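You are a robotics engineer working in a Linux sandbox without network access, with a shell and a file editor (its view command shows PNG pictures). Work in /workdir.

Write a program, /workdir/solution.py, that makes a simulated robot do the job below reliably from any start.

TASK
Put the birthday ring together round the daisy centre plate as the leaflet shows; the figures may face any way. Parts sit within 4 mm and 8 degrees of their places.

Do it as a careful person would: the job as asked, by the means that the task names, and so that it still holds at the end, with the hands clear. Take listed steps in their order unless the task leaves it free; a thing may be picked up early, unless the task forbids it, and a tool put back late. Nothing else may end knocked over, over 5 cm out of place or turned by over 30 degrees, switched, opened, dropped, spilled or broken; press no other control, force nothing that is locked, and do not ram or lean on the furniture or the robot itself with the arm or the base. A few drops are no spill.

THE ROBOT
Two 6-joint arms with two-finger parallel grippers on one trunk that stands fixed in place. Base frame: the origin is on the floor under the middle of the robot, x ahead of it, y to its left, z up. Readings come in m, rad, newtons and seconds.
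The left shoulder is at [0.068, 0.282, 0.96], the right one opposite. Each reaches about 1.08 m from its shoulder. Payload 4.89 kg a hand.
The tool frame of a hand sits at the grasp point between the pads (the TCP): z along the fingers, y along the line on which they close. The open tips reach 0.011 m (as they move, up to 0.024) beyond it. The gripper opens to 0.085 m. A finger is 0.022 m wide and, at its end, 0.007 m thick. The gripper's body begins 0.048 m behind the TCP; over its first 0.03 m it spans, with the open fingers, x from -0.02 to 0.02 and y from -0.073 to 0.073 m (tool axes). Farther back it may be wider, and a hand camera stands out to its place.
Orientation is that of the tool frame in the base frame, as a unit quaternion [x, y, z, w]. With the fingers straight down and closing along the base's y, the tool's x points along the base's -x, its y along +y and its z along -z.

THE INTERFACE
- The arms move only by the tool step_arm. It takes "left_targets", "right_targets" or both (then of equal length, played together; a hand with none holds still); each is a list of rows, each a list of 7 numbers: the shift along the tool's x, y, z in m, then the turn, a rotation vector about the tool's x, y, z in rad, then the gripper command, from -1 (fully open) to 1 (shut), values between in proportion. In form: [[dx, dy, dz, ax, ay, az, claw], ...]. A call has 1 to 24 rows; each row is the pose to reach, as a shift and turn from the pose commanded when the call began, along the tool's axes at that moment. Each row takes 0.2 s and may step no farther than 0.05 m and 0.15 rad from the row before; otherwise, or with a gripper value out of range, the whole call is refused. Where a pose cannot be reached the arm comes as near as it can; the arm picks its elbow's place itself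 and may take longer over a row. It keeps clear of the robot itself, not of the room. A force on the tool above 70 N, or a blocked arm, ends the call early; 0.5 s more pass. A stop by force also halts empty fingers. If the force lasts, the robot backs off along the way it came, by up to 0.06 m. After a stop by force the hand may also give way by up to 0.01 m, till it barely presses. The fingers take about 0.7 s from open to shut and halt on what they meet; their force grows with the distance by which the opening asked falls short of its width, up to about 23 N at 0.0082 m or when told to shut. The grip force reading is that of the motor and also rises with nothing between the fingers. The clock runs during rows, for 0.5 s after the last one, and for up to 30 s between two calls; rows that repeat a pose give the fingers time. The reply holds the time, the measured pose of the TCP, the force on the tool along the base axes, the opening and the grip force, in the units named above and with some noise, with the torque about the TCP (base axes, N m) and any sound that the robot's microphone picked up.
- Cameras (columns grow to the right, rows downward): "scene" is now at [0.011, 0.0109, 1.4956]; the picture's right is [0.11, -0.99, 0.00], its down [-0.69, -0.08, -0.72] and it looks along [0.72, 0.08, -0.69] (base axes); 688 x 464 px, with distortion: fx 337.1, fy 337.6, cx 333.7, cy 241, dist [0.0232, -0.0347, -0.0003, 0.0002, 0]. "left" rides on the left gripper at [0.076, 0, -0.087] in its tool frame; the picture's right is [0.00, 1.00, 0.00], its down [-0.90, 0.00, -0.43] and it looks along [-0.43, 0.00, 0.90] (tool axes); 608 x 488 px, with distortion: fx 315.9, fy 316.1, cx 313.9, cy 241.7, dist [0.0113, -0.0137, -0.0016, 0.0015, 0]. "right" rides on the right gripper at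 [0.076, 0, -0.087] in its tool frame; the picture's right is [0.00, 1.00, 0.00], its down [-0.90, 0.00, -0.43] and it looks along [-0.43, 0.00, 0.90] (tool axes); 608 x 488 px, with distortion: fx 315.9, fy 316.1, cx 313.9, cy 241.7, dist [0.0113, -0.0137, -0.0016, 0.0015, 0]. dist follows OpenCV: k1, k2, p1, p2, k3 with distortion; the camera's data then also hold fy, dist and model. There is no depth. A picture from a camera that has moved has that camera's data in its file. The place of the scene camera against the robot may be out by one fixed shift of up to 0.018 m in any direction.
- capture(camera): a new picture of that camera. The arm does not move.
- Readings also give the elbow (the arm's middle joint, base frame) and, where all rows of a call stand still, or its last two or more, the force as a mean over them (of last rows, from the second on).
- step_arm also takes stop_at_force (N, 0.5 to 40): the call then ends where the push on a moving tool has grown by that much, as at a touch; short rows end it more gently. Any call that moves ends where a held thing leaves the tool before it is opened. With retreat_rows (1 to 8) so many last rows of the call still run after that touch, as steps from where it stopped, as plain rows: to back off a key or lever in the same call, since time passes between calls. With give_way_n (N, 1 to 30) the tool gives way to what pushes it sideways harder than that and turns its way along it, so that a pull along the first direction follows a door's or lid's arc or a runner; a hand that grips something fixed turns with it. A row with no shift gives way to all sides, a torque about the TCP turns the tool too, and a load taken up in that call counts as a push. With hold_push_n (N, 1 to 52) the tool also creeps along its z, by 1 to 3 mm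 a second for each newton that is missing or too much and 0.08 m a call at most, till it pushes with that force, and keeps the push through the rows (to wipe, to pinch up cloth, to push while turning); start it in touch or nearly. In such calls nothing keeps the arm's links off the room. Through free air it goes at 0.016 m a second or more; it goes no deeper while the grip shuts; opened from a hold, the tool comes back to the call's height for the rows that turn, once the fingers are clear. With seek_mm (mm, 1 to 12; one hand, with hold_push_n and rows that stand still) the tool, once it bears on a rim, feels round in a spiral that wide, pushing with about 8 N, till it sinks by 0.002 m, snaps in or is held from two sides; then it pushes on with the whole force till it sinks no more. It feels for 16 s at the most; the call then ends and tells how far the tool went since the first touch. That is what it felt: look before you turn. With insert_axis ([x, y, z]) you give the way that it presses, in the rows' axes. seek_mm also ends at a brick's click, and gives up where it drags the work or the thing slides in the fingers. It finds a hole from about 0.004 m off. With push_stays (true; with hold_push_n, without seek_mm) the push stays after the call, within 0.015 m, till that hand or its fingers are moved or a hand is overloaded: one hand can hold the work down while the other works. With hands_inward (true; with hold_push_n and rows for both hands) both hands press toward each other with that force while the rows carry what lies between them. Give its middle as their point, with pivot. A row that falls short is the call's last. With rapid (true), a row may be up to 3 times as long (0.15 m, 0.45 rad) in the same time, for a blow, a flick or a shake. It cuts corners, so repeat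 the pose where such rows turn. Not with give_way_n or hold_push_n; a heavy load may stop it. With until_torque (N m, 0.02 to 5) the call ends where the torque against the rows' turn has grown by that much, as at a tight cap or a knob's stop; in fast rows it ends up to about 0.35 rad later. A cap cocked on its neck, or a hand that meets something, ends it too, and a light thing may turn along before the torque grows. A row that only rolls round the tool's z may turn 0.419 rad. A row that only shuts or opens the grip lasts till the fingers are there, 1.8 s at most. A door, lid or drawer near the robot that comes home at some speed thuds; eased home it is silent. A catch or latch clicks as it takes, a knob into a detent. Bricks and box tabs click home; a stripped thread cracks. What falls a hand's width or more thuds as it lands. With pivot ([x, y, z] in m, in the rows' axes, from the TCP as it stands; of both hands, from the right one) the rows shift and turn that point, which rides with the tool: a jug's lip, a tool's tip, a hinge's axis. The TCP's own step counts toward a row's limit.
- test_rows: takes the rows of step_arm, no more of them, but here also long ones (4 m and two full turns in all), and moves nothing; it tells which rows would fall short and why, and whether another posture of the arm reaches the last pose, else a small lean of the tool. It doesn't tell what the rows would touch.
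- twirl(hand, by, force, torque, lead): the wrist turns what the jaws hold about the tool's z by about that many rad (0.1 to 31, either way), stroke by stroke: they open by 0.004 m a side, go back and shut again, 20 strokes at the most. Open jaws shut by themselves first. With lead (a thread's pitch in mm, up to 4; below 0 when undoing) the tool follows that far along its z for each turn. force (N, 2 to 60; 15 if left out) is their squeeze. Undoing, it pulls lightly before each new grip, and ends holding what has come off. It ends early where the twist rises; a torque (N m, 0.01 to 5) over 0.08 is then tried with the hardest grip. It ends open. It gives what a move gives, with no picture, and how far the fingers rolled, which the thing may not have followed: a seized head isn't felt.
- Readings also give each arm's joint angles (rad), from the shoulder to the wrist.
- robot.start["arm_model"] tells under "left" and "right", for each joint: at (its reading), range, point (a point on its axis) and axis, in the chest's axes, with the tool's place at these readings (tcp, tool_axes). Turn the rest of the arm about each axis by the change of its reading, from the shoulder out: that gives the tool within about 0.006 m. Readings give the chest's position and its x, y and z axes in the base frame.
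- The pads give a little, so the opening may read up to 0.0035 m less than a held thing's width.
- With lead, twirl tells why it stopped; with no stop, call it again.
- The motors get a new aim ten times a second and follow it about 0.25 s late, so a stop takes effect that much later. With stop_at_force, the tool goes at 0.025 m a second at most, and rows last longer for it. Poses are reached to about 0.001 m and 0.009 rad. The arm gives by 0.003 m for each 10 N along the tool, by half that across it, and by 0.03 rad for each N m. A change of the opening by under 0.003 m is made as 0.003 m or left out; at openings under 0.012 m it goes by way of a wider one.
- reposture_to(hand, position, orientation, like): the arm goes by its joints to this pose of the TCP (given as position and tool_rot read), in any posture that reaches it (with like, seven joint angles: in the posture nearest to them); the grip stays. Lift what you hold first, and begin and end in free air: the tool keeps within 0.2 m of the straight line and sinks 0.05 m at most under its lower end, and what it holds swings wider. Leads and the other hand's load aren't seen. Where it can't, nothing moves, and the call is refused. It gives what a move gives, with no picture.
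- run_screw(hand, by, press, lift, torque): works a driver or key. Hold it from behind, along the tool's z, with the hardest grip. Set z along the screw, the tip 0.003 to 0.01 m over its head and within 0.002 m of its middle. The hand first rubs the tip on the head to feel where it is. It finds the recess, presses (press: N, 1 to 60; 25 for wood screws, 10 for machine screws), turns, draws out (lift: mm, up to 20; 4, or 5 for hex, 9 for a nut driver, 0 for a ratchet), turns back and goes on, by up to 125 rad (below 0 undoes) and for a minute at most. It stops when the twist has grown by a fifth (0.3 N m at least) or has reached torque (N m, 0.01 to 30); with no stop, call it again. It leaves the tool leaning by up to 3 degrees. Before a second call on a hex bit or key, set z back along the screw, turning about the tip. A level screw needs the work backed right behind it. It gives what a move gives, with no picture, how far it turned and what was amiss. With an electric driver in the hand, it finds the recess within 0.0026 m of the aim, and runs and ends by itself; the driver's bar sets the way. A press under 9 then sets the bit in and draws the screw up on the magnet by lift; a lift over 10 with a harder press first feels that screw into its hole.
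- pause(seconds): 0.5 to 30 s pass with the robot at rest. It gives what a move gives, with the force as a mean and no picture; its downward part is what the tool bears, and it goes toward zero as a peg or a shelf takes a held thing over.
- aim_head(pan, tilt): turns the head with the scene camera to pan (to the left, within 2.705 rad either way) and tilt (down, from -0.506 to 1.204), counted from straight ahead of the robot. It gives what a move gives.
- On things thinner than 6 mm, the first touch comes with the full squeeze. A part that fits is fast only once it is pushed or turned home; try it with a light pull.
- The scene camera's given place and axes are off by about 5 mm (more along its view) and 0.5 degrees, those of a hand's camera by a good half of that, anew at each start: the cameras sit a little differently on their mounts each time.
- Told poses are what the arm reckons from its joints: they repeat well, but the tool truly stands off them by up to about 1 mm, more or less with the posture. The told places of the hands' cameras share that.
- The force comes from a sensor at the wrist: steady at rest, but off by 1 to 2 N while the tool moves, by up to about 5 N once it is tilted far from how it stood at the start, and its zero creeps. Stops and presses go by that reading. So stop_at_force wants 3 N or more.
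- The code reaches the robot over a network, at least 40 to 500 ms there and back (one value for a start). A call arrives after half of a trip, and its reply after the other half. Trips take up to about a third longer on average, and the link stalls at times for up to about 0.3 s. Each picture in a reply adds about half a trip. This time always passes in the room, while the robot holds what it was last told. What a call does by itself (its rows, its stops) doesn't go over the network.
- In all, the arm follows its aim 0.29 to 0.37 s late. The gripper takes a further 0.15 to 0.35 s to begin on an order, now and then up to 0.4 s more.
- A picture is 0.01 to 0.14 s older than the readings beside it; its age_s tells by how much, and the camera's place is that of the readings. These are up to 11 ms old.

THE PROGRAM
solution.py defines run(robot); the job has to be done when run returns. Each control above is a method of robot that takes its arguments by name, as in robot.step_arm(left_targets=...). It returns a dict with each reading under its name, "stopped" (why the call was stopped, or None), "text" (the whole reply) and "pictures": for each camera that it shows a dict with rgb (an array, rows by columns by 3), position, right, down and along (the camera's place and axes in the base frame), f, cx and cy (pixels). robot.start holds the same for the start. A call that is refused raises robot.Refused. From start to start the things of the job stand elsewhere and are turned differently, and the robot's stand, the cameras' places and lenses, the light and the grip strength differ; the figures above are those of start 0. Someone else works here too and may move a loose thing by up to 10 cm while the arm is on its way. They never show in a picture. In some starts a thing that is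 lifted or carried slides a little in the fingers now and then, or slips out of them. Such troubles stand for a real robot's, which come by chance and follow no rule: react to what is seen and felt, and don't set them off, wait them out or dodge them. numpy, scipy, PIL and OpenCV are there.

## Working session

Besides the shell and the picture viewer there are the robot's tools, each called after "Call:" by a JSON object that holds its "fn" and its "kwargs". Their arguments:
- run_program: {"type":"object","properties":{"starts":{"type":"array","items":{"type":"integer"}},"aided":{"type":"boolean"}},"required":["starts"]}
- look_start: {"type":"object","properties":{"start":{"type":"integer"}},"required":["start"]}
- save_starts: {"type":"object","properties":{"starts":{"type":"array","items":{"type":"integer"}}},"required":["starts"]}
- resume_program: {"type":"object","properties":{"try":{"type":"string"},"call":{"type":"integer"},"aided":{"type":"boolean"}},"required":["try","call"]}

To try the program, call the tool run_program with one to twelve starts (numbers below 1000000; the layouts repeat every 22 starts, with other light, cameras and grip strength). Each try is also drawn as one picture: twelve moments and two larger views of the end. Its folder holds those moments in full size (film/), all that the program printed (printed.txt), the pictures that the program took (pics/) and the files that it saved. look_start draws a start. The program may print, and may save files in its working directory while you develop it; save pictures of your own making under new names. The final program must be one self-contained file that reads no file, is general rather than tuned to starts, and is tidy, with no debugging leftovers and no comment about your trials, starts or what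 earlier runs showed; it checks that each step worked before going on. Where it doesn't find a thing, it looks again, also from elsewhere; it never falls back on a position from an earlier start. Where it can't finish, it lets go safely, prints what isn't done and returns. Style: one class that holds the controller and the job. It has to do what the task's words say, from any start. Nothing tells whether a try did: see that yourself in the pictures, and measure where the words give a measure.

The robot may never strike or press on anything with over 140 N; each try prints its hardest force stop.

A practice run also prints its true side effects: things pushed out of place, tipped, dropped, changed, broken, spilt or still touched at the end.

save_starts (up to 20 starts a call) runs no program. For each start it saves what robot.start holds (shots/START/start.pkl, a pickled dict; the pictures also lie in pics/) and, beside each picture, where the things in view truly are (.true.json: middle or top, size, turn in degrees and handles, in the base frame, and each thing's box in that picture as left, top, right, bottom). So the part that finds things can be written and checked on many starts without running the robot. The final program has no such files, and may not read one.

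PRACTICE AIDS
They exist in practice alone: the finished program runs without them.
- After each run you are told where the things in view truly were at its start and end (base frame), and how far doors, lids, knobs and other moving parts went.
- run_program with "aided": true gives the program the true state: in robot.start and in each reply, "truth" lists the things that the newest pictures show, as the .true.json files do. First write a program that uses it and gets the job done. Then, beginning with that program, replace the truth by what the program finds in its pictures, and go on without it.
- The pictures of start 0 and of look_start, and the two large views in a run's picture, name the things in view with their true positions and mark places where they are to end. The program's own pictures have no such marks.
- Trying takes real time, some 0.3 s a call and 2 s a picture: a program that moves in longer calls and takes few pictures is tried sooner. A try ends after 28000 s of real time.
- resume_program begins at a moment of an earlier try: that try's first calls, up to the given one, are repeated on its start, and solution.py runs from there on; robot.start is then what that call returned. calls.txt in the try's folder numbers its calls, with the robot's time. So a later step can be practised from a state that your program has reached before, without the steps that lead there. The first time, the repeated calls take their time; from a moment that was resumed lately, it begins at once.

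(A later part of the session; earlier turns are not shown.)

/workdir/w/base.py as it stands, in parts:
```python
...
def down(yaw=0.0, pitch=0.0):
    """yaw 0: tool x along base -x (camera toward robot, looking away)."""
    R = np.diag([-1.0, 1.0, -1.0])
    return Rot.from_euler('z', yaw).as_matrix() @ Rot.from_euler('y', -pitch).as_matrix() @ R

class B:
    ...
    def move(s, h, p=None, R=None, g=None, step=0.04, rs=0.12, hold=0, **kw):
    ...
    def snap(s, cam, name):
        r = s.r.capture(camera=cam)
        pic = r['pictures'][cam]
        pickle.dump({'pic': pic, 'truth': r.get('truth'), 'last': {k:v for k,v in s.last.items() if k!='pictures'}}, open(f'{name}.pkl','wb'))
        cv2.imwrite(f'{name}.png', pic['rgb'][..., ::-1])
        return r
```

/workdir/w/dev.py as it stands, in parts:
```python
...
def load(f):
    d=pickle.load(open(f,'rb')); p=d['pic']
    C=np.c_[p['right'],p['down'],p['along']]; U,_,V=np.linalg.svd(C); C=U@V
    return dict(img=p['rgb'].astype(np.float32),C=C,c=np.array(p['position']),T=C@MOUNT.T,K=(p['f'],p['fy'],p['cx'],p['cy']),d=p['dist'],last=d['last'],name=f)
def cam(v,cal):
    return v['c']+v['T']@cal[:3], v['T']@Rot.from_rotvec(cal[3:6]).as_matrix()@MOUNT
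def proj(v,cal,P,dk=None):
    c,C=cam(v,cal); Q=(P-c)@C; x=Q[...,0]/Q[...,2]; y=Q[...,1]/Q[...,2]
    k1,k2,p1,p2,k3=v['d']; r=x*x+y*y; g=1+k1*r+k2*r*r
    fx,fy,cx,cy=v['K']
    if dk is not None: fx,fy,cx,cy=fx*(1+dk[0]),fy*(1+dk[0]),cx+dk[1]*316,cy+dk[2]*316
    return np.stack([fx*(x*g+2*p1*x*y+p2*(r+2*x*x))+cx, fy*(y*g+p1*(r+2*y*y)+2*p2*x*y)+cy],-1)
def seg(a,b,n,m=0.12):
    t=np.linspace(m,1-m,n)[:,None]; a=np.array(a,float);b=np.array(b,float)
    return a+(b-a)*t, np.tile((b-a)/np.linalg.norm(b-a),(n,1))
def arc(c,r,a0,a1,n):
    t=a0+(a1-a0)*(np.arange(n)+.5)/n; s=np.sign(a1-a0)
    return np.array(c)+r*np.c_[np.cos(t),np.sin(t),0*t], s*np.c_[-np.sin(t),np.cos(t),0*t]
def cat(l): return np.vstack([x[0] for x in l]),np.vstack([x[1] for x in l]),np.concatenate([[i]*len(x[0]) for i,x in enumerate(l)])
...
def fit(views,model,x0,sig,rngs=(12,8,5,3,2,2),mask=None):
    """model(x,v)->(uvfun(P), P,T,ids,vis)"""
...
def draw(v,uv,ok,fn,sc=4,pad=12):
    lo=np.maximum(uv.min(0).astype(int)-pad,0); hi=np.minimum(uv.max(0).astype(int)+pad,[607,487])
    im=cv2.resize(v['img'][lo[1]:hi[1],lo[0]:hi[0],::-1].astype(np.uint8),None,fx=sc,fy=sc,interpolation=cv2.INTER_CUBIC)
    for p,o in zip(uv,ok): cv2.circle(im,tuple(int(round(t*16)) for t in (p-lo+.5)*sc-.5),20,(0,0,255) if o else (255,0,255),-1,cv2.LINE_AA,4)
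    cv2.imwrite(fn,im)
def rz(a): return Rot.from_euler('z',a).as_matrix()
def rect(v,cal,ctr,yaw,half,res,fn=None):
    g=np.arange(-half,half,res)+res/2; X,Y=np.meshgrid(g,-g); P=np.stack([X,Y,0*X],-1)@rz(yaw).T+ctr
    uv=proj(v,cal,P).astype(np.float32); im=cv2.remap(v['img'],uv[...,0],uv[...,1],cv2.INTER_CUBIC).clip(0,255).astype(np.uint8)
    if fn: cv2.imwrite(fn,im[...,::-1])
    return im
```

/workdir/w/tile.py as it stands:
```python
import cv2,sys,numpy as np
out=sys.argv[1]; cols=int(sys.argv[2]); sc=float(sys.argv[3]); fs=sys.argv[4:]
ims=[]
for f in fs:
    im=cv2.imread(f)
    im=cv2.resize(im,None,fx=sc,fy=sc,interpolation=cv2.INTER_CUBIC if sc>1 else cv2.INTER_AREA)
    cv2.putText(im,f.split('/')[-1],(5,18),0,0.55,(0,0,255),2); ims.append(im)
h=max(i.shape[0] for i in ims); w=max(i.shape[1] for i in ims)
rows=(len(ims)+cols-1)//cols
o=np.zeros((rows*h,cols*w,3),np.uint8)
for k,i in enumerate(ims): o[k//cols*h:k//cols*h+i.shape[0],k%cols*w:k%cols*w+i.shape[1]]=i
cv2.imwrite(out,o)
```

```bash
cd /workdir && grep -v -e '^right_' -e '^chest' -e '^head' runs/007_start0/printed.txt | head -28 | cut -c1-420; d=runs/007_start0; e=runs/006_start0; python3 - <<'E'
import cv2,numpy as np
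fs=['006_start0/heart0','006_start0/heart1','006_start0/heart2','006_start0/fir0','007_start0/lady0','007_start0/lady1','007_start0/daisy0','007_start0/daisy1','007_start0/cand0','004_start0/hold1']
ims=[cv2.resize(cv2.imread(f'runs/{f}.png')[150:350,240:380][::-1,::-1],None,fx=2.6,fy=2.6,interpolation=cv2.INTER_CUBIC) for f in fs]
cv2.imwrite('w/a.png',np.vstack([np.hstack(ims[:5]),np.hstack(ims[5:])]))
E
```

```text
moved 1.7 [0.6999, 0.2502, 0.95] [-0.15, 0.984, 0.015, 0.097] [-0.1, 0.2, 1.0] None stopped None
pause 3.1 [0.6998, 0.2501, 0.9501] [-0.15, 0.984, 0.014, 0.098] [-0.2, 0.0, 0.8] [-0.25, -0.01, 0.8] stopped None
pause 4.5 [0.6998, 0.2501, 0.9501] [-0.15, 0.984, 0.014, 0.098] [-0.1, 0.1, 0.8] [-0.2, -0.03, 0.83] stopped None
pause 5.9 [0.6998, 0.2501, 0.9501] [-0.15, 0.984, 0.014, 0.098] [-0.2, -0.1, 0.8] [-0.22, 0.02, 0.79] stopped None
small 7.6 [0.6999, 0.25, 0.9401] [-0.15, 0.984, 0.014, 0.098] [-0.6, -0.2, 1.4] None stopped None
pause 9.1 [0.6999, 0.25, 0.9403] [-0.15, 0.984, 0.014, 0.098] [-0.5, 0.0, 1.1] [-0.42, -0.15, 1.36] stopped None
pause 10.5 [0.6999, 0.25, 0.9403] [-0.15, 0.984, 0.014, 0.098] [0.0, -0.1, 1.2] [-0.45, -0.12, 1.37] stopped None
tiny 11.9 [0.6999, 0.25, 0.9403] [-0.15, 0.984, 0.014, 0.098] [-0.4, 0.0, 1.4] None stopped None
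tiny 13.4 [0.7009, 0.2502, 0.9403] [-0.15, 0.984, 0.014, 0.098] [-0.4, 0.1, 1.0] None stopped None
tiny 14.9 [0.7009, 0.2501, 0.9403] [-0.15, 0.984, 0.014, 0.098] [-0.3, 0.0, 0.7] None stopped None
tiny 16.4 [0.7009, 0.2501, 0.9403] [-0.15, 0.984, 0.014, 0.098] [-0.2, 0.3, 1.1] None stopped None
{'stopped': None, 'text': 'left hand would fall short: row 2 (row 2: joint 3 at its end (1 is at the shoulder); short by 0.197 m and 0.0 rad; no clear posture reaches the last pose from here)', 'left hand would fall short': 'row 2 (row 2: joint 3 at its end (1 is at the shoulder); short by 0.197 m and 0.0 rad; no clear posture reaches the last pose from here)', 'pictures': {}}
clock: 21.2
left_position: [0.9405, 0.2506, 0.9394]
left_tool_rot: [-0.003, 1.0, -0.002, 0.001]
left_wrist_force: [-0.3, -0.5, 0.2]
left_torque: [0.06, -0.04, 0.01]
left_opening: 0.0851
left_grasp_force: 0.1
left_joint angles: [0.038, 1.267, 0.0, 0.061, 1.33, 1.567, 0.044]
left_elbow: [0.4649, 0.3972, 1.0869]
left hand out of reach, approached as far as the arm can: row 5 (row 5: joint 3 at its end (1 is at the shoulder); short by 0.009 m and 0.0 rad)
left joints allow a turn about the tool's z of: [2.967, -2.967]
dict_keys(['stopped', 'text', 'clock', 'left_position', 'left_tool_rot', 'left_wrist_force', 'left_torque', 'left_opening', 'left_grasp_force', 'left_joint angles', 'left_elbow', 'left hand out of reach, approached as far as the arm can', 'right_position', 'right_tool_rot', 'right_wrist_force', 'right_torque', 'right_opening', 'right_grasp_force', 'right_joint angles', 'right_elbow', "left joints allow a turn about t
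over 24.4 [0.6496, 0.0416, 0.899] [0.004, 1.0, 0.003, 0.003] [-0.4, 0.1, -0.5] None stopped None
low 26.5 [0.6501, 0.0416, 0.7736] [0.003, 1.0, 0.003, 0.003] [-0.7, 0.3, 0.3] None stopped None
STOP stopped in row 15 (left hand): the force on the tool changed by as much as was asked; the commanded pose now lies on the row's line, as far along as the tool got
clock: 30.3
```

View /workdir/w/a.png

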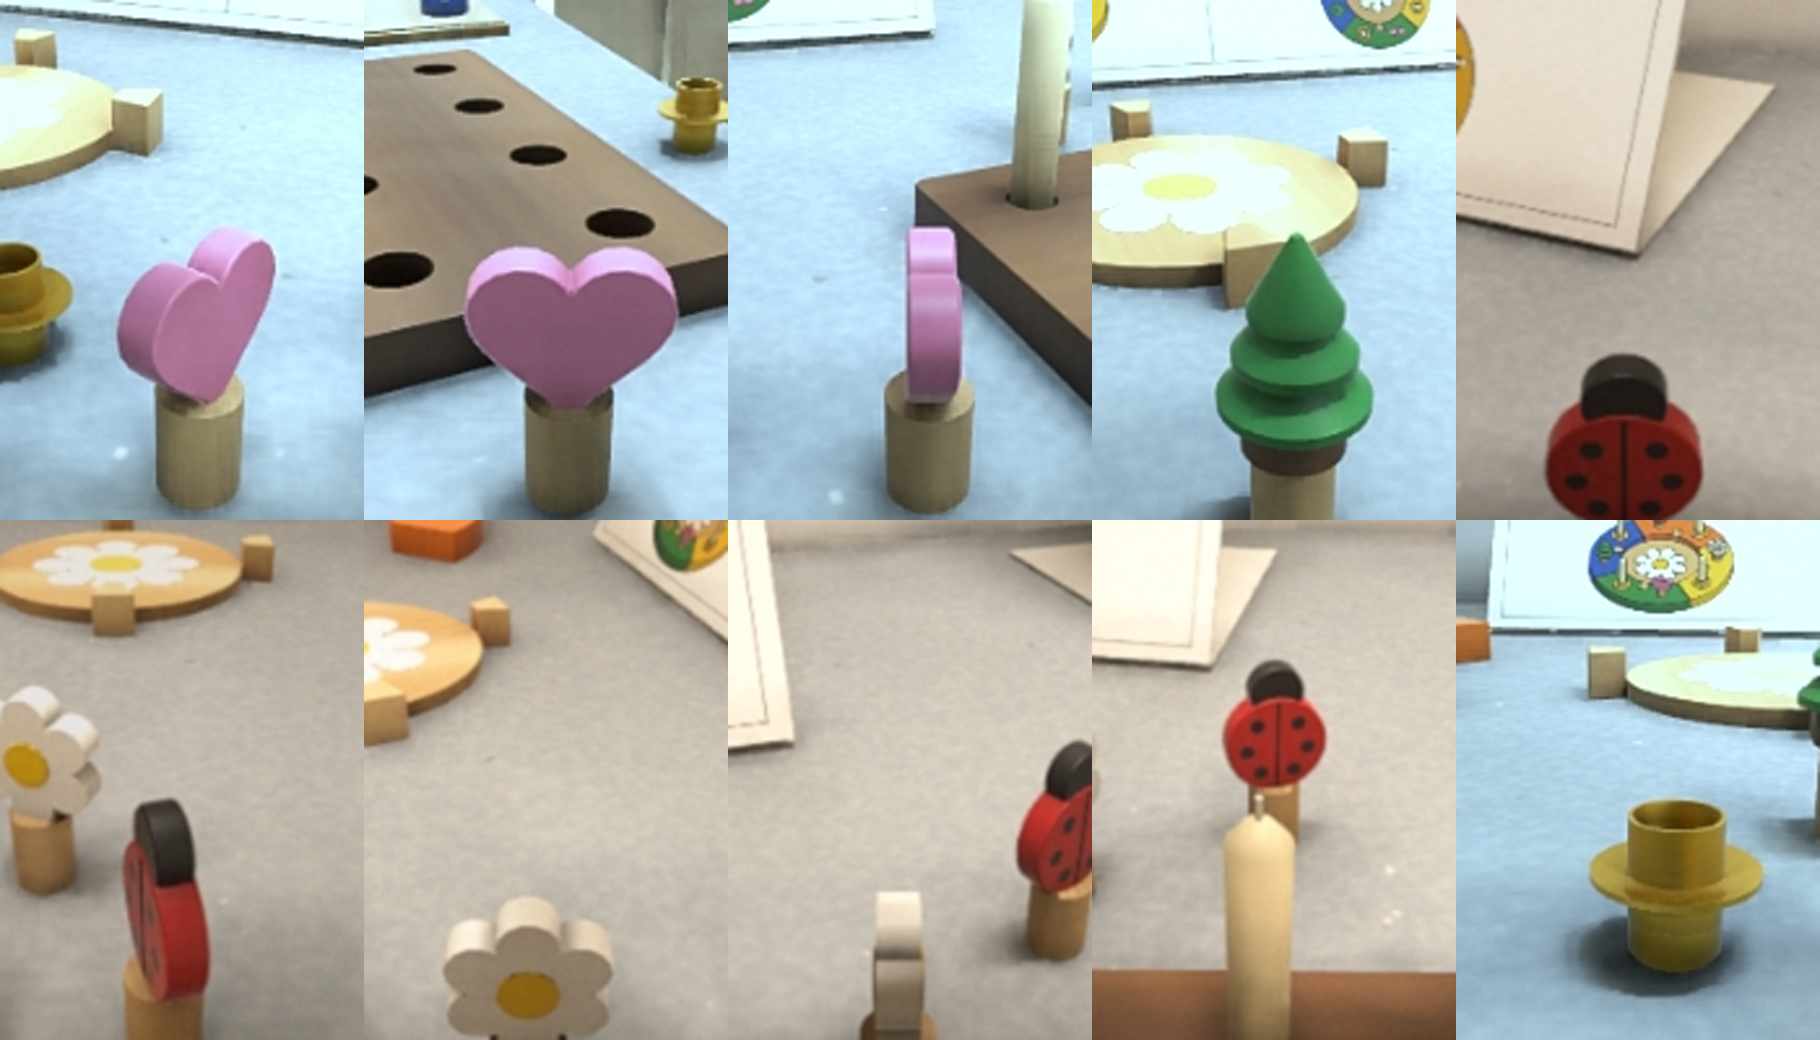

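```bash
cd /workdir/w && cat > m3.py <<'E'
from dev import *
def rack(s):
    hx,hy,px,py,r1,r2,ox=s
    L=[seg([hx,-hy,0],[hx,hy,0],20,.06),seg([hx,hy,0],[-hx,hy,0],20,.06),seg([-hx,hy,0],[-hx,-hy,0],20,.06),seg([-hx,-hy,0],[hx,-hy,0],20,.06)]
    for i in (-1,0):
        for j in (-1.5,-.5,.5,1.5): L.append(arc([i*px+ox,j*py,0],r1 if i else r2,0,-2*np.pi,14))
    return cat(L)
def mask(v,uv): return (uv[:,1]<280)|((abs(uv[:,0]-315)<100)&(uv[:,1]<425))
views=[load(f'../runs/007_start0/rack{k}.pkl') for k in range(6)]
for i,v in enumerate(views): v['i']=i
rect(views[0],np.r_[0,0,-.005,0,0,0],np.r_[.76,-.157,.756],np.radians(5),.13,.0004,'b.png')
def model(x,v):
    P,T,ids=rack(x[10:17]); R=rz(x[9]); P=P@R.T+x[6:9]+x[17+3*v['i']:20+3*v['i']]; T=T@R.T
    c,_=cam(v,x[:6]); N=np.c_[T[:,1],-T[:,0],0*T[:,0]]; w=((c-P)*N).sum(1)/(c[2]-P[:,2])
    return (lambda P:proj(v,x[:6],P)),P,T,ids,(w<0)|(w>0.15)
x0=np.r_[0,0,-.005,0,0,0,.7585,-.1575,.756,np.radians(5),.08,.1,.057,.053,.0085,.0085,0,np.zeros(18)]
sig=np.r_[[.005]*3,[.01]*3,[.005]*3,.02,[.005]*2,.005,0,.001,.001,.002,[0.00003]*18]
x,out=fit(views,model,x0,sig,(16,14,10,8,5,3,2,2),mask)
print(x[:6]*1e3,x[6:10],x[10:17]*1e3,[round(float(np.median(abs(d[ok]))),2) for d,ok,*_ in out]);print((x[17:].reshape(-1,3)*1e3).round(2).T)
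np.save('x3.npy',x)
draw(views[5],out[5][3],out[5][1],'a.png',2)
E
python3 m3.py; python3 tile.py a.png 2 1 a.png b.png
```

```text
[ 2.8492 -0.816  -7.3664 -1.2811 -7.3633  0.3686] [ 0.7549 -0.1576  0.7544  0.0881] [ 85.0209 105.0191  60.0055  53.       9.0108   8.9299   0.1436] [0.09, 0.08, 0.12, 0.09, 0.14, 0.17]
[[-0.    0.01 -0.01 -0.11  0.01  0.  ]
 [-0.32  0.01 -0.19 -0.01  0.01 -0.01]
 [ 0.01 -0.01  0.43 -0.    0.51 -0.25]]
```

View /workdir/w/a.png

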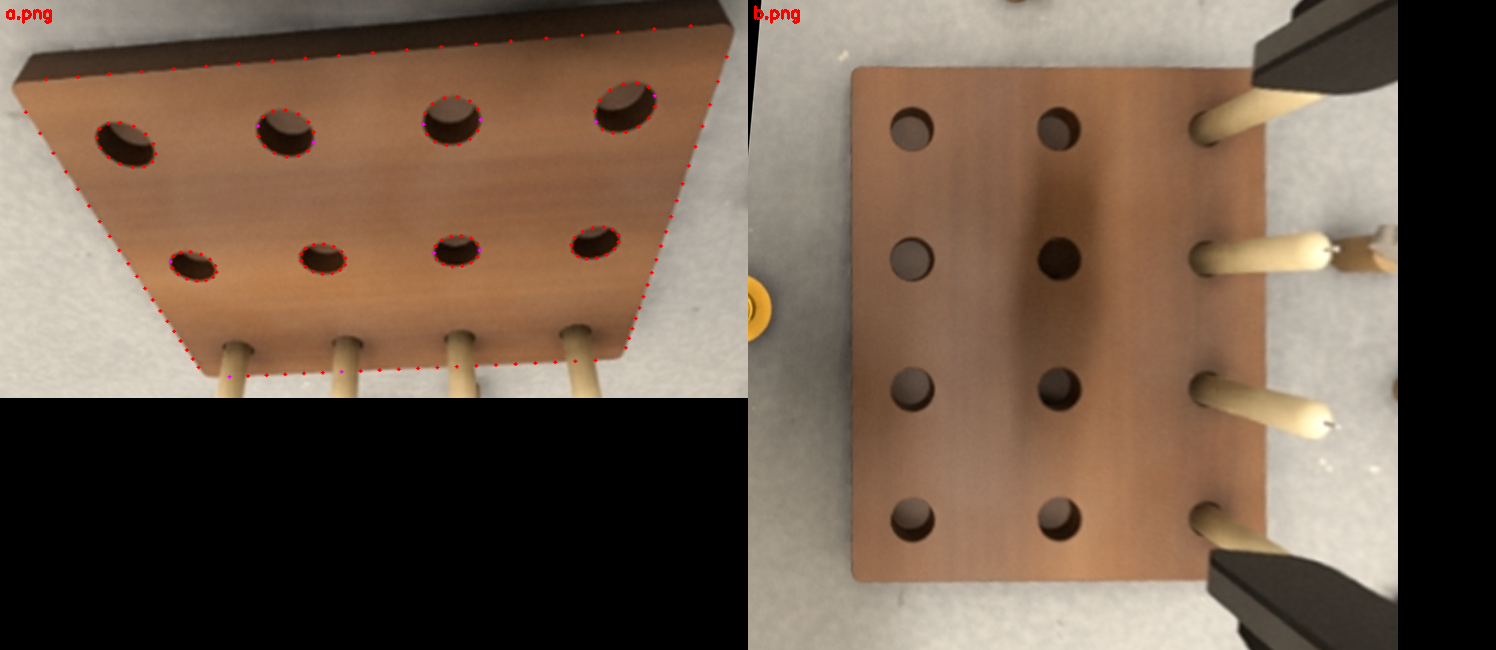

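```bash
cd /workdir/w && cat > m4.py <<'E'
from dev import *
L=np.load('x1.npy')[:6]; Rr=np.load('x3.npy')[:6]
def side(f,cal,xy,yaw=None,z0=.74,off=0):
    v=load(f'../runs/{f}.pkl'); c,_=cam(v,cal); d=np.array(xy)-c[:2]; a=np.arctan2(d[1],d[0])+np.pi/2 if yaw is None else np.radians(yaw)
    u=np.array([np.cos(a),np.sin(a),0]); n=np.array([-u[1],u[0],0]); n*=np.sign(n[:2]@-d)
    res=1/8000; X,Z=np.meshgrid(np.arange(-.02,.02,res),np.arange(.075,-.005,-res))
    P=np.r_[xy,z0]+n*off+X[...,None]*u+Z[...,None]*[0,0,1]; uv=proj(v,cal,P).astype(np.float32)
    im=cv2.remap(v['img'],uv[...,0],uv[...,1],cv2.INTER_CUBIC).clip(0,255).astype(np.uint8)[...,::-1].copy()
    for z in range(0,75,5):
        for x in range(-15,20,5): cv2.circle(im,(160+x*8,600-z*8),2 if z%10==0 and x%10==0 else 1,(255,0,0) if x else (0,255,255),-1)
        if z%10==0: cv2.putText(im,str(z),(0,604-z*8),0,.4,(255,0,0),1)
    return im
ims=[side('006_start0/heart1',L,[.729,-.014],161,.7393,.004),side('006_start0/heart2',L,[.729,-.014],None,.7393),side('006_start0/fir0',L,[.714,.145],None,.7393),side('004_start0/hold1',L,[.662,.187],None,.7393),
 side('007_start0/lady0',Rr,[.916,-.173],109,.74,.0045),side('007_start0/lady1',Rr,[.916,-.173]),side('007_start0/daisy0',Rr,[.883,-.117],-20,.74,.004),side('007_start0/cand0',Rr,[.818,-.179],None,.744)]
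cv2.imwrite('a.png',np.vstack([np.hstack(ims[:4]),np.hstack(ims[4:])]))
E
python3 m4.py
```

```text
(no output)
```

View /workdir/w/a.png

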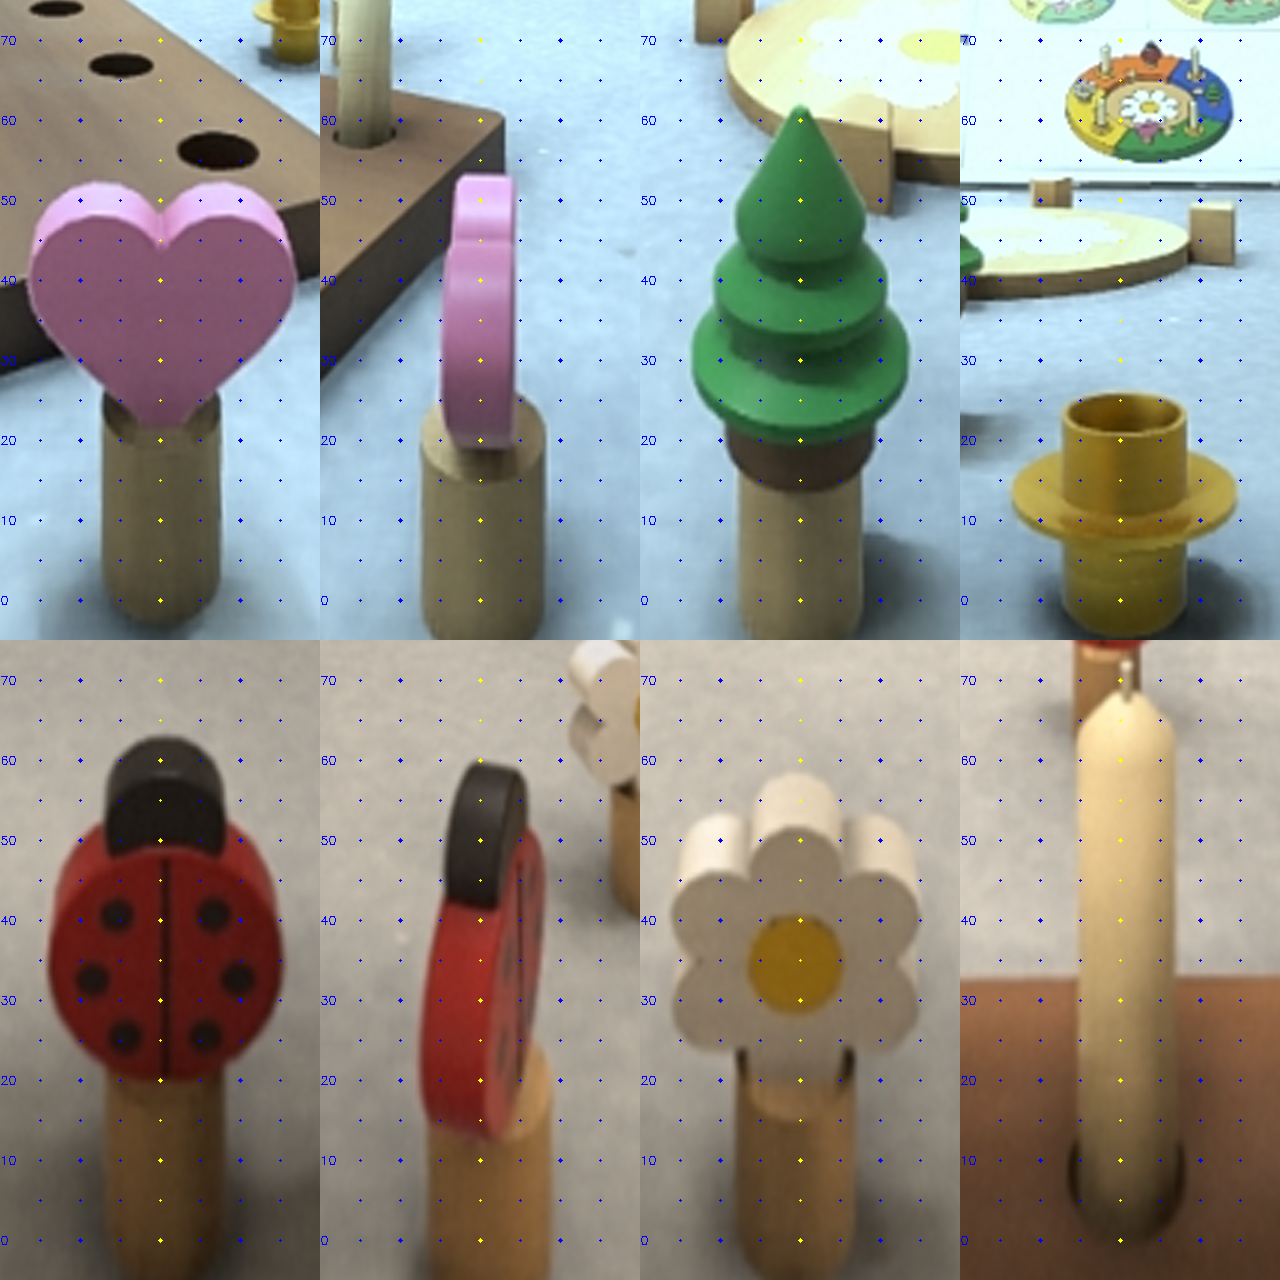

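```bash
cd /workdir && cat w/base.py > solution.py; cat >> solution.py <<'E'

def cl(w): return 1-2*w/0.085
def tip(w): return 0.011+np.sqrt(0.0575**2-(w/2-0.0055)**2)-0.044
def run(robot):
    b = B(robot); h='left'
    def show(t, r=None):
        r = r or b.last
        extra=[l for l in r['text'].split('\n') if not l.startswith(('left_','right_','chest','head','clock','left joints'))]
        print(t, r[h+'_position'], r[h+'_wrist_force'], 'op', r[h+'_opening'], r[h+'_grasp_force'], [e[:110] for e in extra])
    def pick(xy,z,yaw,w,name):
        b.move(h,[*xy,0.86],down(yaw/2+0),g=cl(w+0.018)); b.move(h,R=down(yaw))
        b.move(h,[*xy,z],hold=1); show('at '+name)
        b.move(h,g=1,hold=3); show('shut'); b.move(h,[*xy,0.87]); show('up'); b.snap(h,name+'_held')
    def place(xy,z,yaws,w,name,above,f=10):
        for y in yaws: b.move(h,[*xy,0.87],down(y))
        b.move(h,[*xy,z+above+0.02],hold=1); b.snap(h,name+'_hover')
        b.move(h,[*xy,z+above+0.002],hold=1); show('hover')
        for k in np.arange(above,-0.0031,-0.003):
            b.move(h,[*xy,z+k],step=0.001,hold=1,stop_at_force=f); show(f'  {k:.3f}')
            if b.last['stopped']: break
        b.snap(h,name+'_in')
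        b.move(h,g=cl(w+0.012),hold=2); show('open'); b.move(h,b.p[h]+[0,0,0.09]); b.snap(h,name+'_done')
    u=lambda a,r: np.array([np.cos(a),np.sin(a)])*r
    P=np.array([0.8804,0.1319]); pa=0.0691+np.pi
    pick(np.array([0.5751,0.3652])+u(0.0248,0.0895),0.7393+0.0098+tip(0.05),0.0248+np.pi/2,0.05,'yel')
    place(P+u(pa,0.0895),0.7388+0.0098+tip(0.05),[0,0.0691-np.pi/2],0.05,'yel',0.021)
    pick([0.662,0.187],0.7393+0.0155+tip(0.0155),0.0,0.0155,'hold')
    place(P+u(pa-np.pi/8,0.09),0.7388+0.008+0.0155+tip(0.0155),[0],0.0155,'hold',0.015)
    pick([0.729,-0.014],0.7393+0.026+tip(0.008),np.radians(-19),0.008,'heart')
    place(P+u(pa+np.pi/8,0.09),0.7388+0.026+tip(0.008),[0],0.008,'heart',0.021)
    pick([0.808,-0.073],0.7433+0.035+tip(0.012),0.0,0.012,'cand')
    place(P+u(pa-np.pi/8,0.09),0.7388+0.022+0.035+tip(0.012),[0],0.012,'cand',0.012)
E
```

```text
(no output)
```

Call:
{"fn": "run_program", "kwargs": {"starts": [0], "aided": true}}

```text
start 0: the program ran to its end; ended at 159 s after 88 calls; force stops 0; side effects: none; picture: runs/008_start0/film.png
truly, at the start (base frame, m): daisy centre plate middle [0.881, 0.132, 0.75], turned -176.0 degrees; green ring piece middle [0.85, 0.345, 0.75], turned 0.0 degrees; brass candle holder middle [0.624, -0.163, 0.752], turned 109.0 degrees; cream candle middle [0.808, -0.073, 0.779], turned -85.0 degrees; heart figure middle [0.729, -0.014, 0.764], turned 161.0 degrees; yellow ring piece middle [0.656, 0.367, 0.75], turned 1.0 degrees; brass candle holder middle [0.662, 0.187, 0.752], turned -7.0 degrees; cream candle middle [0.813, -0.126, 0.779], turned -85.0 degrees; daisy figure middle [0.883, -0.117, 0.767], turned -20.0 degrees; orange ring piece middle [0.977, 0.347, 0.75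], turned -5.0 degrees; brass candle holder middle [0.757, 0.04, 0.752], turned -52.0 degrees; cream candle middle [0.818, -0.179, 0.779], turned -85.0 degrees; ladybird figure middle [0.916, -0.173, 0.77], turned 109.0 degrees; blue ring piece middle [0.759, 0.354, 0.75], turned 0.0 degrees; brass candle holder middle [0.924, -0.274, 0.752], turned 61.0 degrees; cream candle middle [0.822, -0.232, 0.779], turned -85.0 degrees
truly, at the end (base frame, m): daisy centre plate middle [0.907, 0.134, 0.75], turned -176.0 degrees; green ring piece middle [0.85, 0.345, 0.75], turned 0.0 degrees; brass candle holder middle [0.624, -0.163, 0.752], turned 109.0 degrees; cream candle middle [0.795, 0.16, 0.78], turned -77.0 degrees; heart figure middle [0.8, 0.091, 0.764], turned 180.0 degrees; yellow ring piece middle [0.656, 0.367, 0.75], turned 1.0 degrees; brass candle holder middle [0.795, 0.16, 0.752], turned -11.0 degrees; cream candle middle [0.813, -0.126, 0.779], turned -85.0 degrees; daisy figure middle [0.883, -0.117, 0.767], turned -20.0 degrees; orange ring piece middle [0.977, 0.347, 0.75], turned -5.0 degrees; brass candle holder middle [0.757, 0.04, 0.752], turned -52.0 degrees; cream candle middle [0.818, -0.179, 0.779], turned -85.0 degrees; ladybird figure middle [0.916, -0.173, 0.77], turned 109.0 degrees; blue ring piece middle [0.759, 0.354, 0.75], turned 0.0 degrees; brass candle holder middle [0.924, -0.274, 0.752], turned 61.0 degrees; cream candle middle [0.822, -0.232, 0.779], turned -85.0 degrees
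ase, trunk or arm so far: 58 N', 'stops so far: 1']
  0.012 [0.7997, 0.0915, 0.8017] [-0.7, -0.1, 0.5] op 0.008 22.5 ['hardest press of base, trunk or arm so far: 58 N', 'stops so far: 1']
  0.009 [0.7996, 0.0914, 0.7985] [-1.2, -0.4, 0.4] op 0.008 22.9 ['hardest press of base, trunk or arm so far: 58 N', 'stops so far: 1']
  0.006 [0.7997, 0.0914, 0.7954] [-0.8, -0.7, -0.1] op 0.008 22.9 ['hardest press of base, trunk or arm so far: 58 N', 'stops so far: 1']
  0.003 [0.7997, 0.0916, 0.7924] [-0.4, 0.0, -0.1] op 0.008 23.1 ['hardest press of base, trunk or arm so far: 58 N', 'stops so far: 1']
  0.000 [0.7998, 0.0915, 0.7903] [-0.8, -0.3, 2.3] op 0.008 22.3 ['hardest press of base, trunk or arm so far: 58 N', 'stops so far: 1']
  -0.003 [0.7998, 0.0915, 0.7903] [-2.3, 0.1, 6.9] op 0.008 22.6 ['hardest press of base, trunk or arm so far: 58 N', 'stops so far: 1']
open [0.7998, 0.0915, 0.7903] [-0.9, -0.1, 0.4] op 0.0205 0.1 ['hardest press of base, trunk or arm so far: 58 N', 'stops so far: 1']
at cand [0.8083, -0.0728, 0.8033] [-0.7, -0.1, 0.1] op 0.0304 0.0 ['hardest press of base, trunk or arm so far: 58 N', 'stops so far: 1']
shut [0.8083, -0.0728, 0.8036] [-0.6, -0.3, 0.2] op 0.012 22.8 ['hardest press of base, trunk or arm so far: 58 N', 'stops so far: 1']
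up [0.8075, -0.073, 0.8707] [-0.4, 0.1, -0.9] op 0.012 22.9 ['hardest press of base, trunk or arm so far: 58 N', 'stops so far: 1']
hover [0.7948, 0.1602, 0.8345] [-0.6, -0.1, -0.2] op 0.012 22.6 ['hardest press of base, trunk or arm so far: 58 N', 'stops so far: 1']
  0.012 [0.795, 0.1604, 0.8324] [-0.6, -0.1, -0.4] op 0.012 22.8 ['hardest press of base, trunk or arm so far: 58 N', 'stops so far: 1']
  0.009 [0.7949, 0.1603, 0.8296] [-0.3, -0.2, 0.5] op 0.012 22.6 ['hardest press of base, trunk or arm so far: 58 N', 'stops so far: 1']
  0.006 [0.795, 0.1602, 0.8262] [-0.6, -0.6, 0.3] op 0.012 23.1 ['hardest press of base, trunk or arm so far: 58 N', 'stops so far: 1']
  0.003 [0.795, 0.1601, 0.8234] [-0.7, 0.1, 0.0] op 0.012 22.6 ['hardest press of base, trunk or arm so far: 58 N', 'stops so far: 1']
  0.000 [0.795, 0.1599, 0.8208] [-0.5, 0.1, 0.0] op 0.012 22.5 ['hardest press of base, trunk or arm so far: 58 N', 'stops so far: 1']
  -0.003 [0.7949, 0.16, 0.8172] [-0.9, 0.1, -0.4] op 0.012 22.8 ['hardest press of base, trunk or arm so far: 58 N', 'stops so far: 1']
open [0.7949, 0.1601, 0.8172] [-0.9, 0.0, -0.5] op 0.0237 0.1 ['hardest press of base, trunk or arm so far: 58 N', 'stops so far: 1']
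```

```bash
cd /workdir && cut -c1-200 runs/008_start0/printed.txt | sed "s/\['hardest.*//" | head -34; d=runs/008_start0; python3 w/tile.py w/a.png 3 0.9 $d/yel_held.png $d/yel_hover.png $d/hold_hover.png $d/heart_hover.png $d/cand_hover.png $d/cand_done.png
```

```text
STOP stopped in row 4 (left hand): the arm was blocked (forearm on something outside); the commanded pose is now the measured one
at yel [0.6743, 0.3546, 0.813] [-0.2, 0.2, 0.3] op 0.0683 0.1 ['the left forearm leant on something, up to 65 N', 'hardest press of base, trunk or arm so far: 58 N', 'stops so far: 1', 'stopped in row
shut [0.6744, 0.3543, 0.813] [-0.5, 0.1, 0.6] op 0.0 17.4 
up [0.6645, 0.3672, 0.8703] [-1.0, 0.5, 0.0] op 0.0 17.4 
hover [0.7911, 0.1254, 0.7926] [-0.5, 0.3, 0.8] op 0.0 17.6 
  0.021 [0.7909, 0.1255, 0.7911] [0.2, -0.2, 1.2] op 0.0 17.6 
  0.018 [0.791, 0.1254, 0.7882] [-0.4, -0.2, 0.8] op 0.0 18.0 
  0.015 [0.7913, 0.1252, 0.7849] [-0.1, 0.0, 0.2] op 0.0 17.0 
  0.012 [0.7914, 0.1254, 0.7817] [-0.5, 0.0, 0.6] op 0.0 17.2 
  0.009 [0.7912, 0.1254, 0.7786] [0.2, -0.5, -0.1] op 0.0 17.6 
  0.006 [0.7915, 0.1254, 0.7771] [-0.7, 0.4, 3.6] op 0.0 17.8 
  0.003 [0.7915, 0.1253, 0.7771] [-2.4, 0.9, 8.4] op 0.0 18.0 
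  0.000 [0.7915, 0.1253, 0.7771] [-4.4, 1.0, 14.2] op 0.0 17.8 
  -0.003 [0.792, 0.1251, 0.777] [-5.6, 1.4, 19.5] op 0.0 17.2 
open [0.7916, 0.1252, 0.777] [-0.4, 0.3, 1.0] op 0.0623 0.0 
at hold [0.6617, 0.1866, 0.78] [-0.6, -0.1, 0.7] op 0.0331 0.1 
shut [0.6617, 0.1866, 0.7801] [-0.3, -0.4, 0.7] op 0.0156 22.6 
up [0.6613, 0.1867, 0.8699] [-0.6, -0.2, 0.3] op 0.0156 23.4 
hover [0.7951, 0.1602, 0.8043] [-0.1, 0.1, 0.6] op 0.0156 22.7 
  0.015 [0.7949, 0.1601, 0.802] [-0.1, 0.1, 0.6] op 0.0156 23.0 
  0.012 [0.7951, 0.1601, 0.7995] [-0.5, 0.0, 0.2] op 0.0156 22.8 
  0.009 [0.7951, 0.16, 0.796] [-0.6, -0.1, -0.3] op 0.0156 23.1 
  0.006 [0.795, 0.16, 0.7934] [-0.8, -0.4, -0.2] op 0.0156 22.8 
  0.003 [0.795, 0.16, 0.7898] [-0.3, 0.3, -0.2] op 0.0156 22.3 
  0.000 [0.7949, 0.1599, 0.7872] [-0.3, 0.2, -0.5] op 0.0156 22.8 
  -0.003 [0.7949, 0.1598, 0.7839] [-0.3, -0.2, 0.3] op 0.0156 22.5 
open [0.7949, 0.1598, 0.7839] [-0.2, -0.2, 0.6] op 0.0276 0.0 
at heart [0.7288, -0.0144, 0.79] [-0.3, -0.1, 0.6] op 0.0276 0.0 
shut [0.7288, -0.0144, 0.79] [-0.1, -0.5, 1.0] op 0.008 23.1 
up [0.7287, -0.0143, 0.8702] [0.0, -0.9, -0.4] op 0.008 23.2 
hover [0.7995, 0.0916, 0.8127] [-0.8, -0.3, 0.1] op 0.008 22.7 
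  0.021 [0.7996, 0.0916, 0.8106] [-0.3, 0.0, 0.0] op 0.008 22.6 
  0.018 [0.7997, 0.0915, 0.8077] [-0.6, -0.4, 0.0] op 0.008 22.8 
  0.015 [0.7997, 0.0917, 0.8047] [-0.4, 0.2, -0.5] op 0.008 22.9 
```

View /workdir/w/a.png

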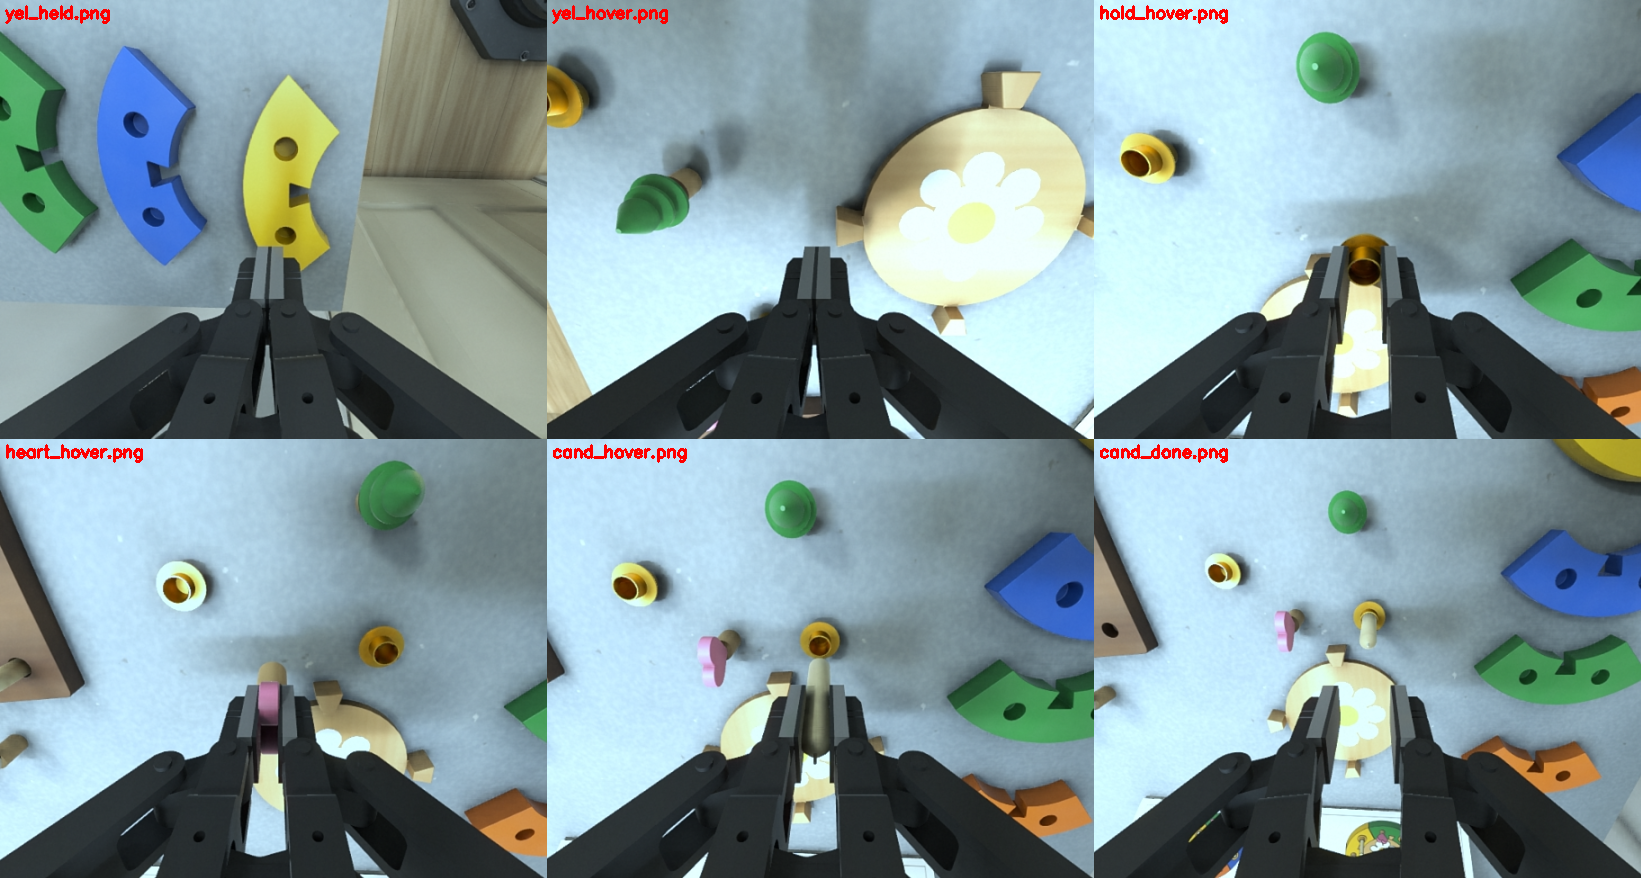

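```bash
cd /workdir/w && cat > m5.py <<'E'
from dev import *
ims=[];hs=[]
for s in range(20):
    p=pickle.load(open(f'../shots/{s}/start.pkl','rb'))['pictures']['scene']
    C=np.c_[p['right'],p['down'],p['along']]
    v=dict(img=p['rgb'].astype(np.float32),c=np.array(p['position']),T=C@MOUNT.T,K=(p['f'],p['fy'],p['cx'],p['cy']),d=p['dist'])
    res=.003; Y,X=np.meshgrid(np.arange(.7,-.5,-res),np.arange(1.3,.45,-res)); P=np.stack([X,Y,0*X+.74],-1)
    uv=proj(v,np.zeros(6),P).astype(np.float32); im=cv2.remap(v['img'],uv[...,0],uv[...,1],cv2.INTER_LINEAR).astype(np.uint8)[...,::-1].copy()
    for x in (.6,1.1): cv2.line(im,(0,int((1.3-x)/res)),(999,int((1.3-x)/res)),(0,0,255),1)
    for y in (.5,-.35): cv2.line(im,(int((.7-y)/res),0),(int((.7-y)/res),999),(0,0,255),1)
    cv2.putText(im,str(s),(5,20),0,.7,(255,0,0),2); ims.append(im)
cv2.imwrite('a.png',np.vstack([np.hstack(ims[k:k+5]) for k in range(0,20,5)]))
E
python3 m5.py; cd ..; cat w/base.py > solution.py; cat >> solution.py <<'E'

def run(robot):
    b = B(robot); h='left'
    b.move(h,[0.5,0.3,1.05],down(np.pi/2,0.9),hold=1); b.snap(h,'d0')
    b.move(h,[0.4,0.3,1.2],down(np.pi/2,0.5),hold=1); b.snap(h,'d1')
    b.move(h,[0.62,0.3,1.1],down(np.pi/2,0.7),hold=1); b.snap(h,'d2')
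    b.move(h,[0.7,0.25,0.95],down(0,0.5),hold=1)
    b.move('right',[0.62,-0.15,0.95],down(np.pi/2,0.9),hold=1); b.snap('right','a0')
    b.move('right',[0.45,-0.15,1.0],down(np.pi/2,0.9),hold=1); b.snap('right','a1')
    b.move(h,[0.7,0.1,0.95],down(0,0.0),hold=1); b.snap('right','a2')
    b.move('right',[0.62,-0.15,0.95],down(np.pi/2,0.9),hold=1); b.snap('right','a3')
    b.move(h,[0.7,0.1,0.95],down(np.pi/2,0.0),hold=1); b.snap('right','a4')
E
```

```text
(no output)
```

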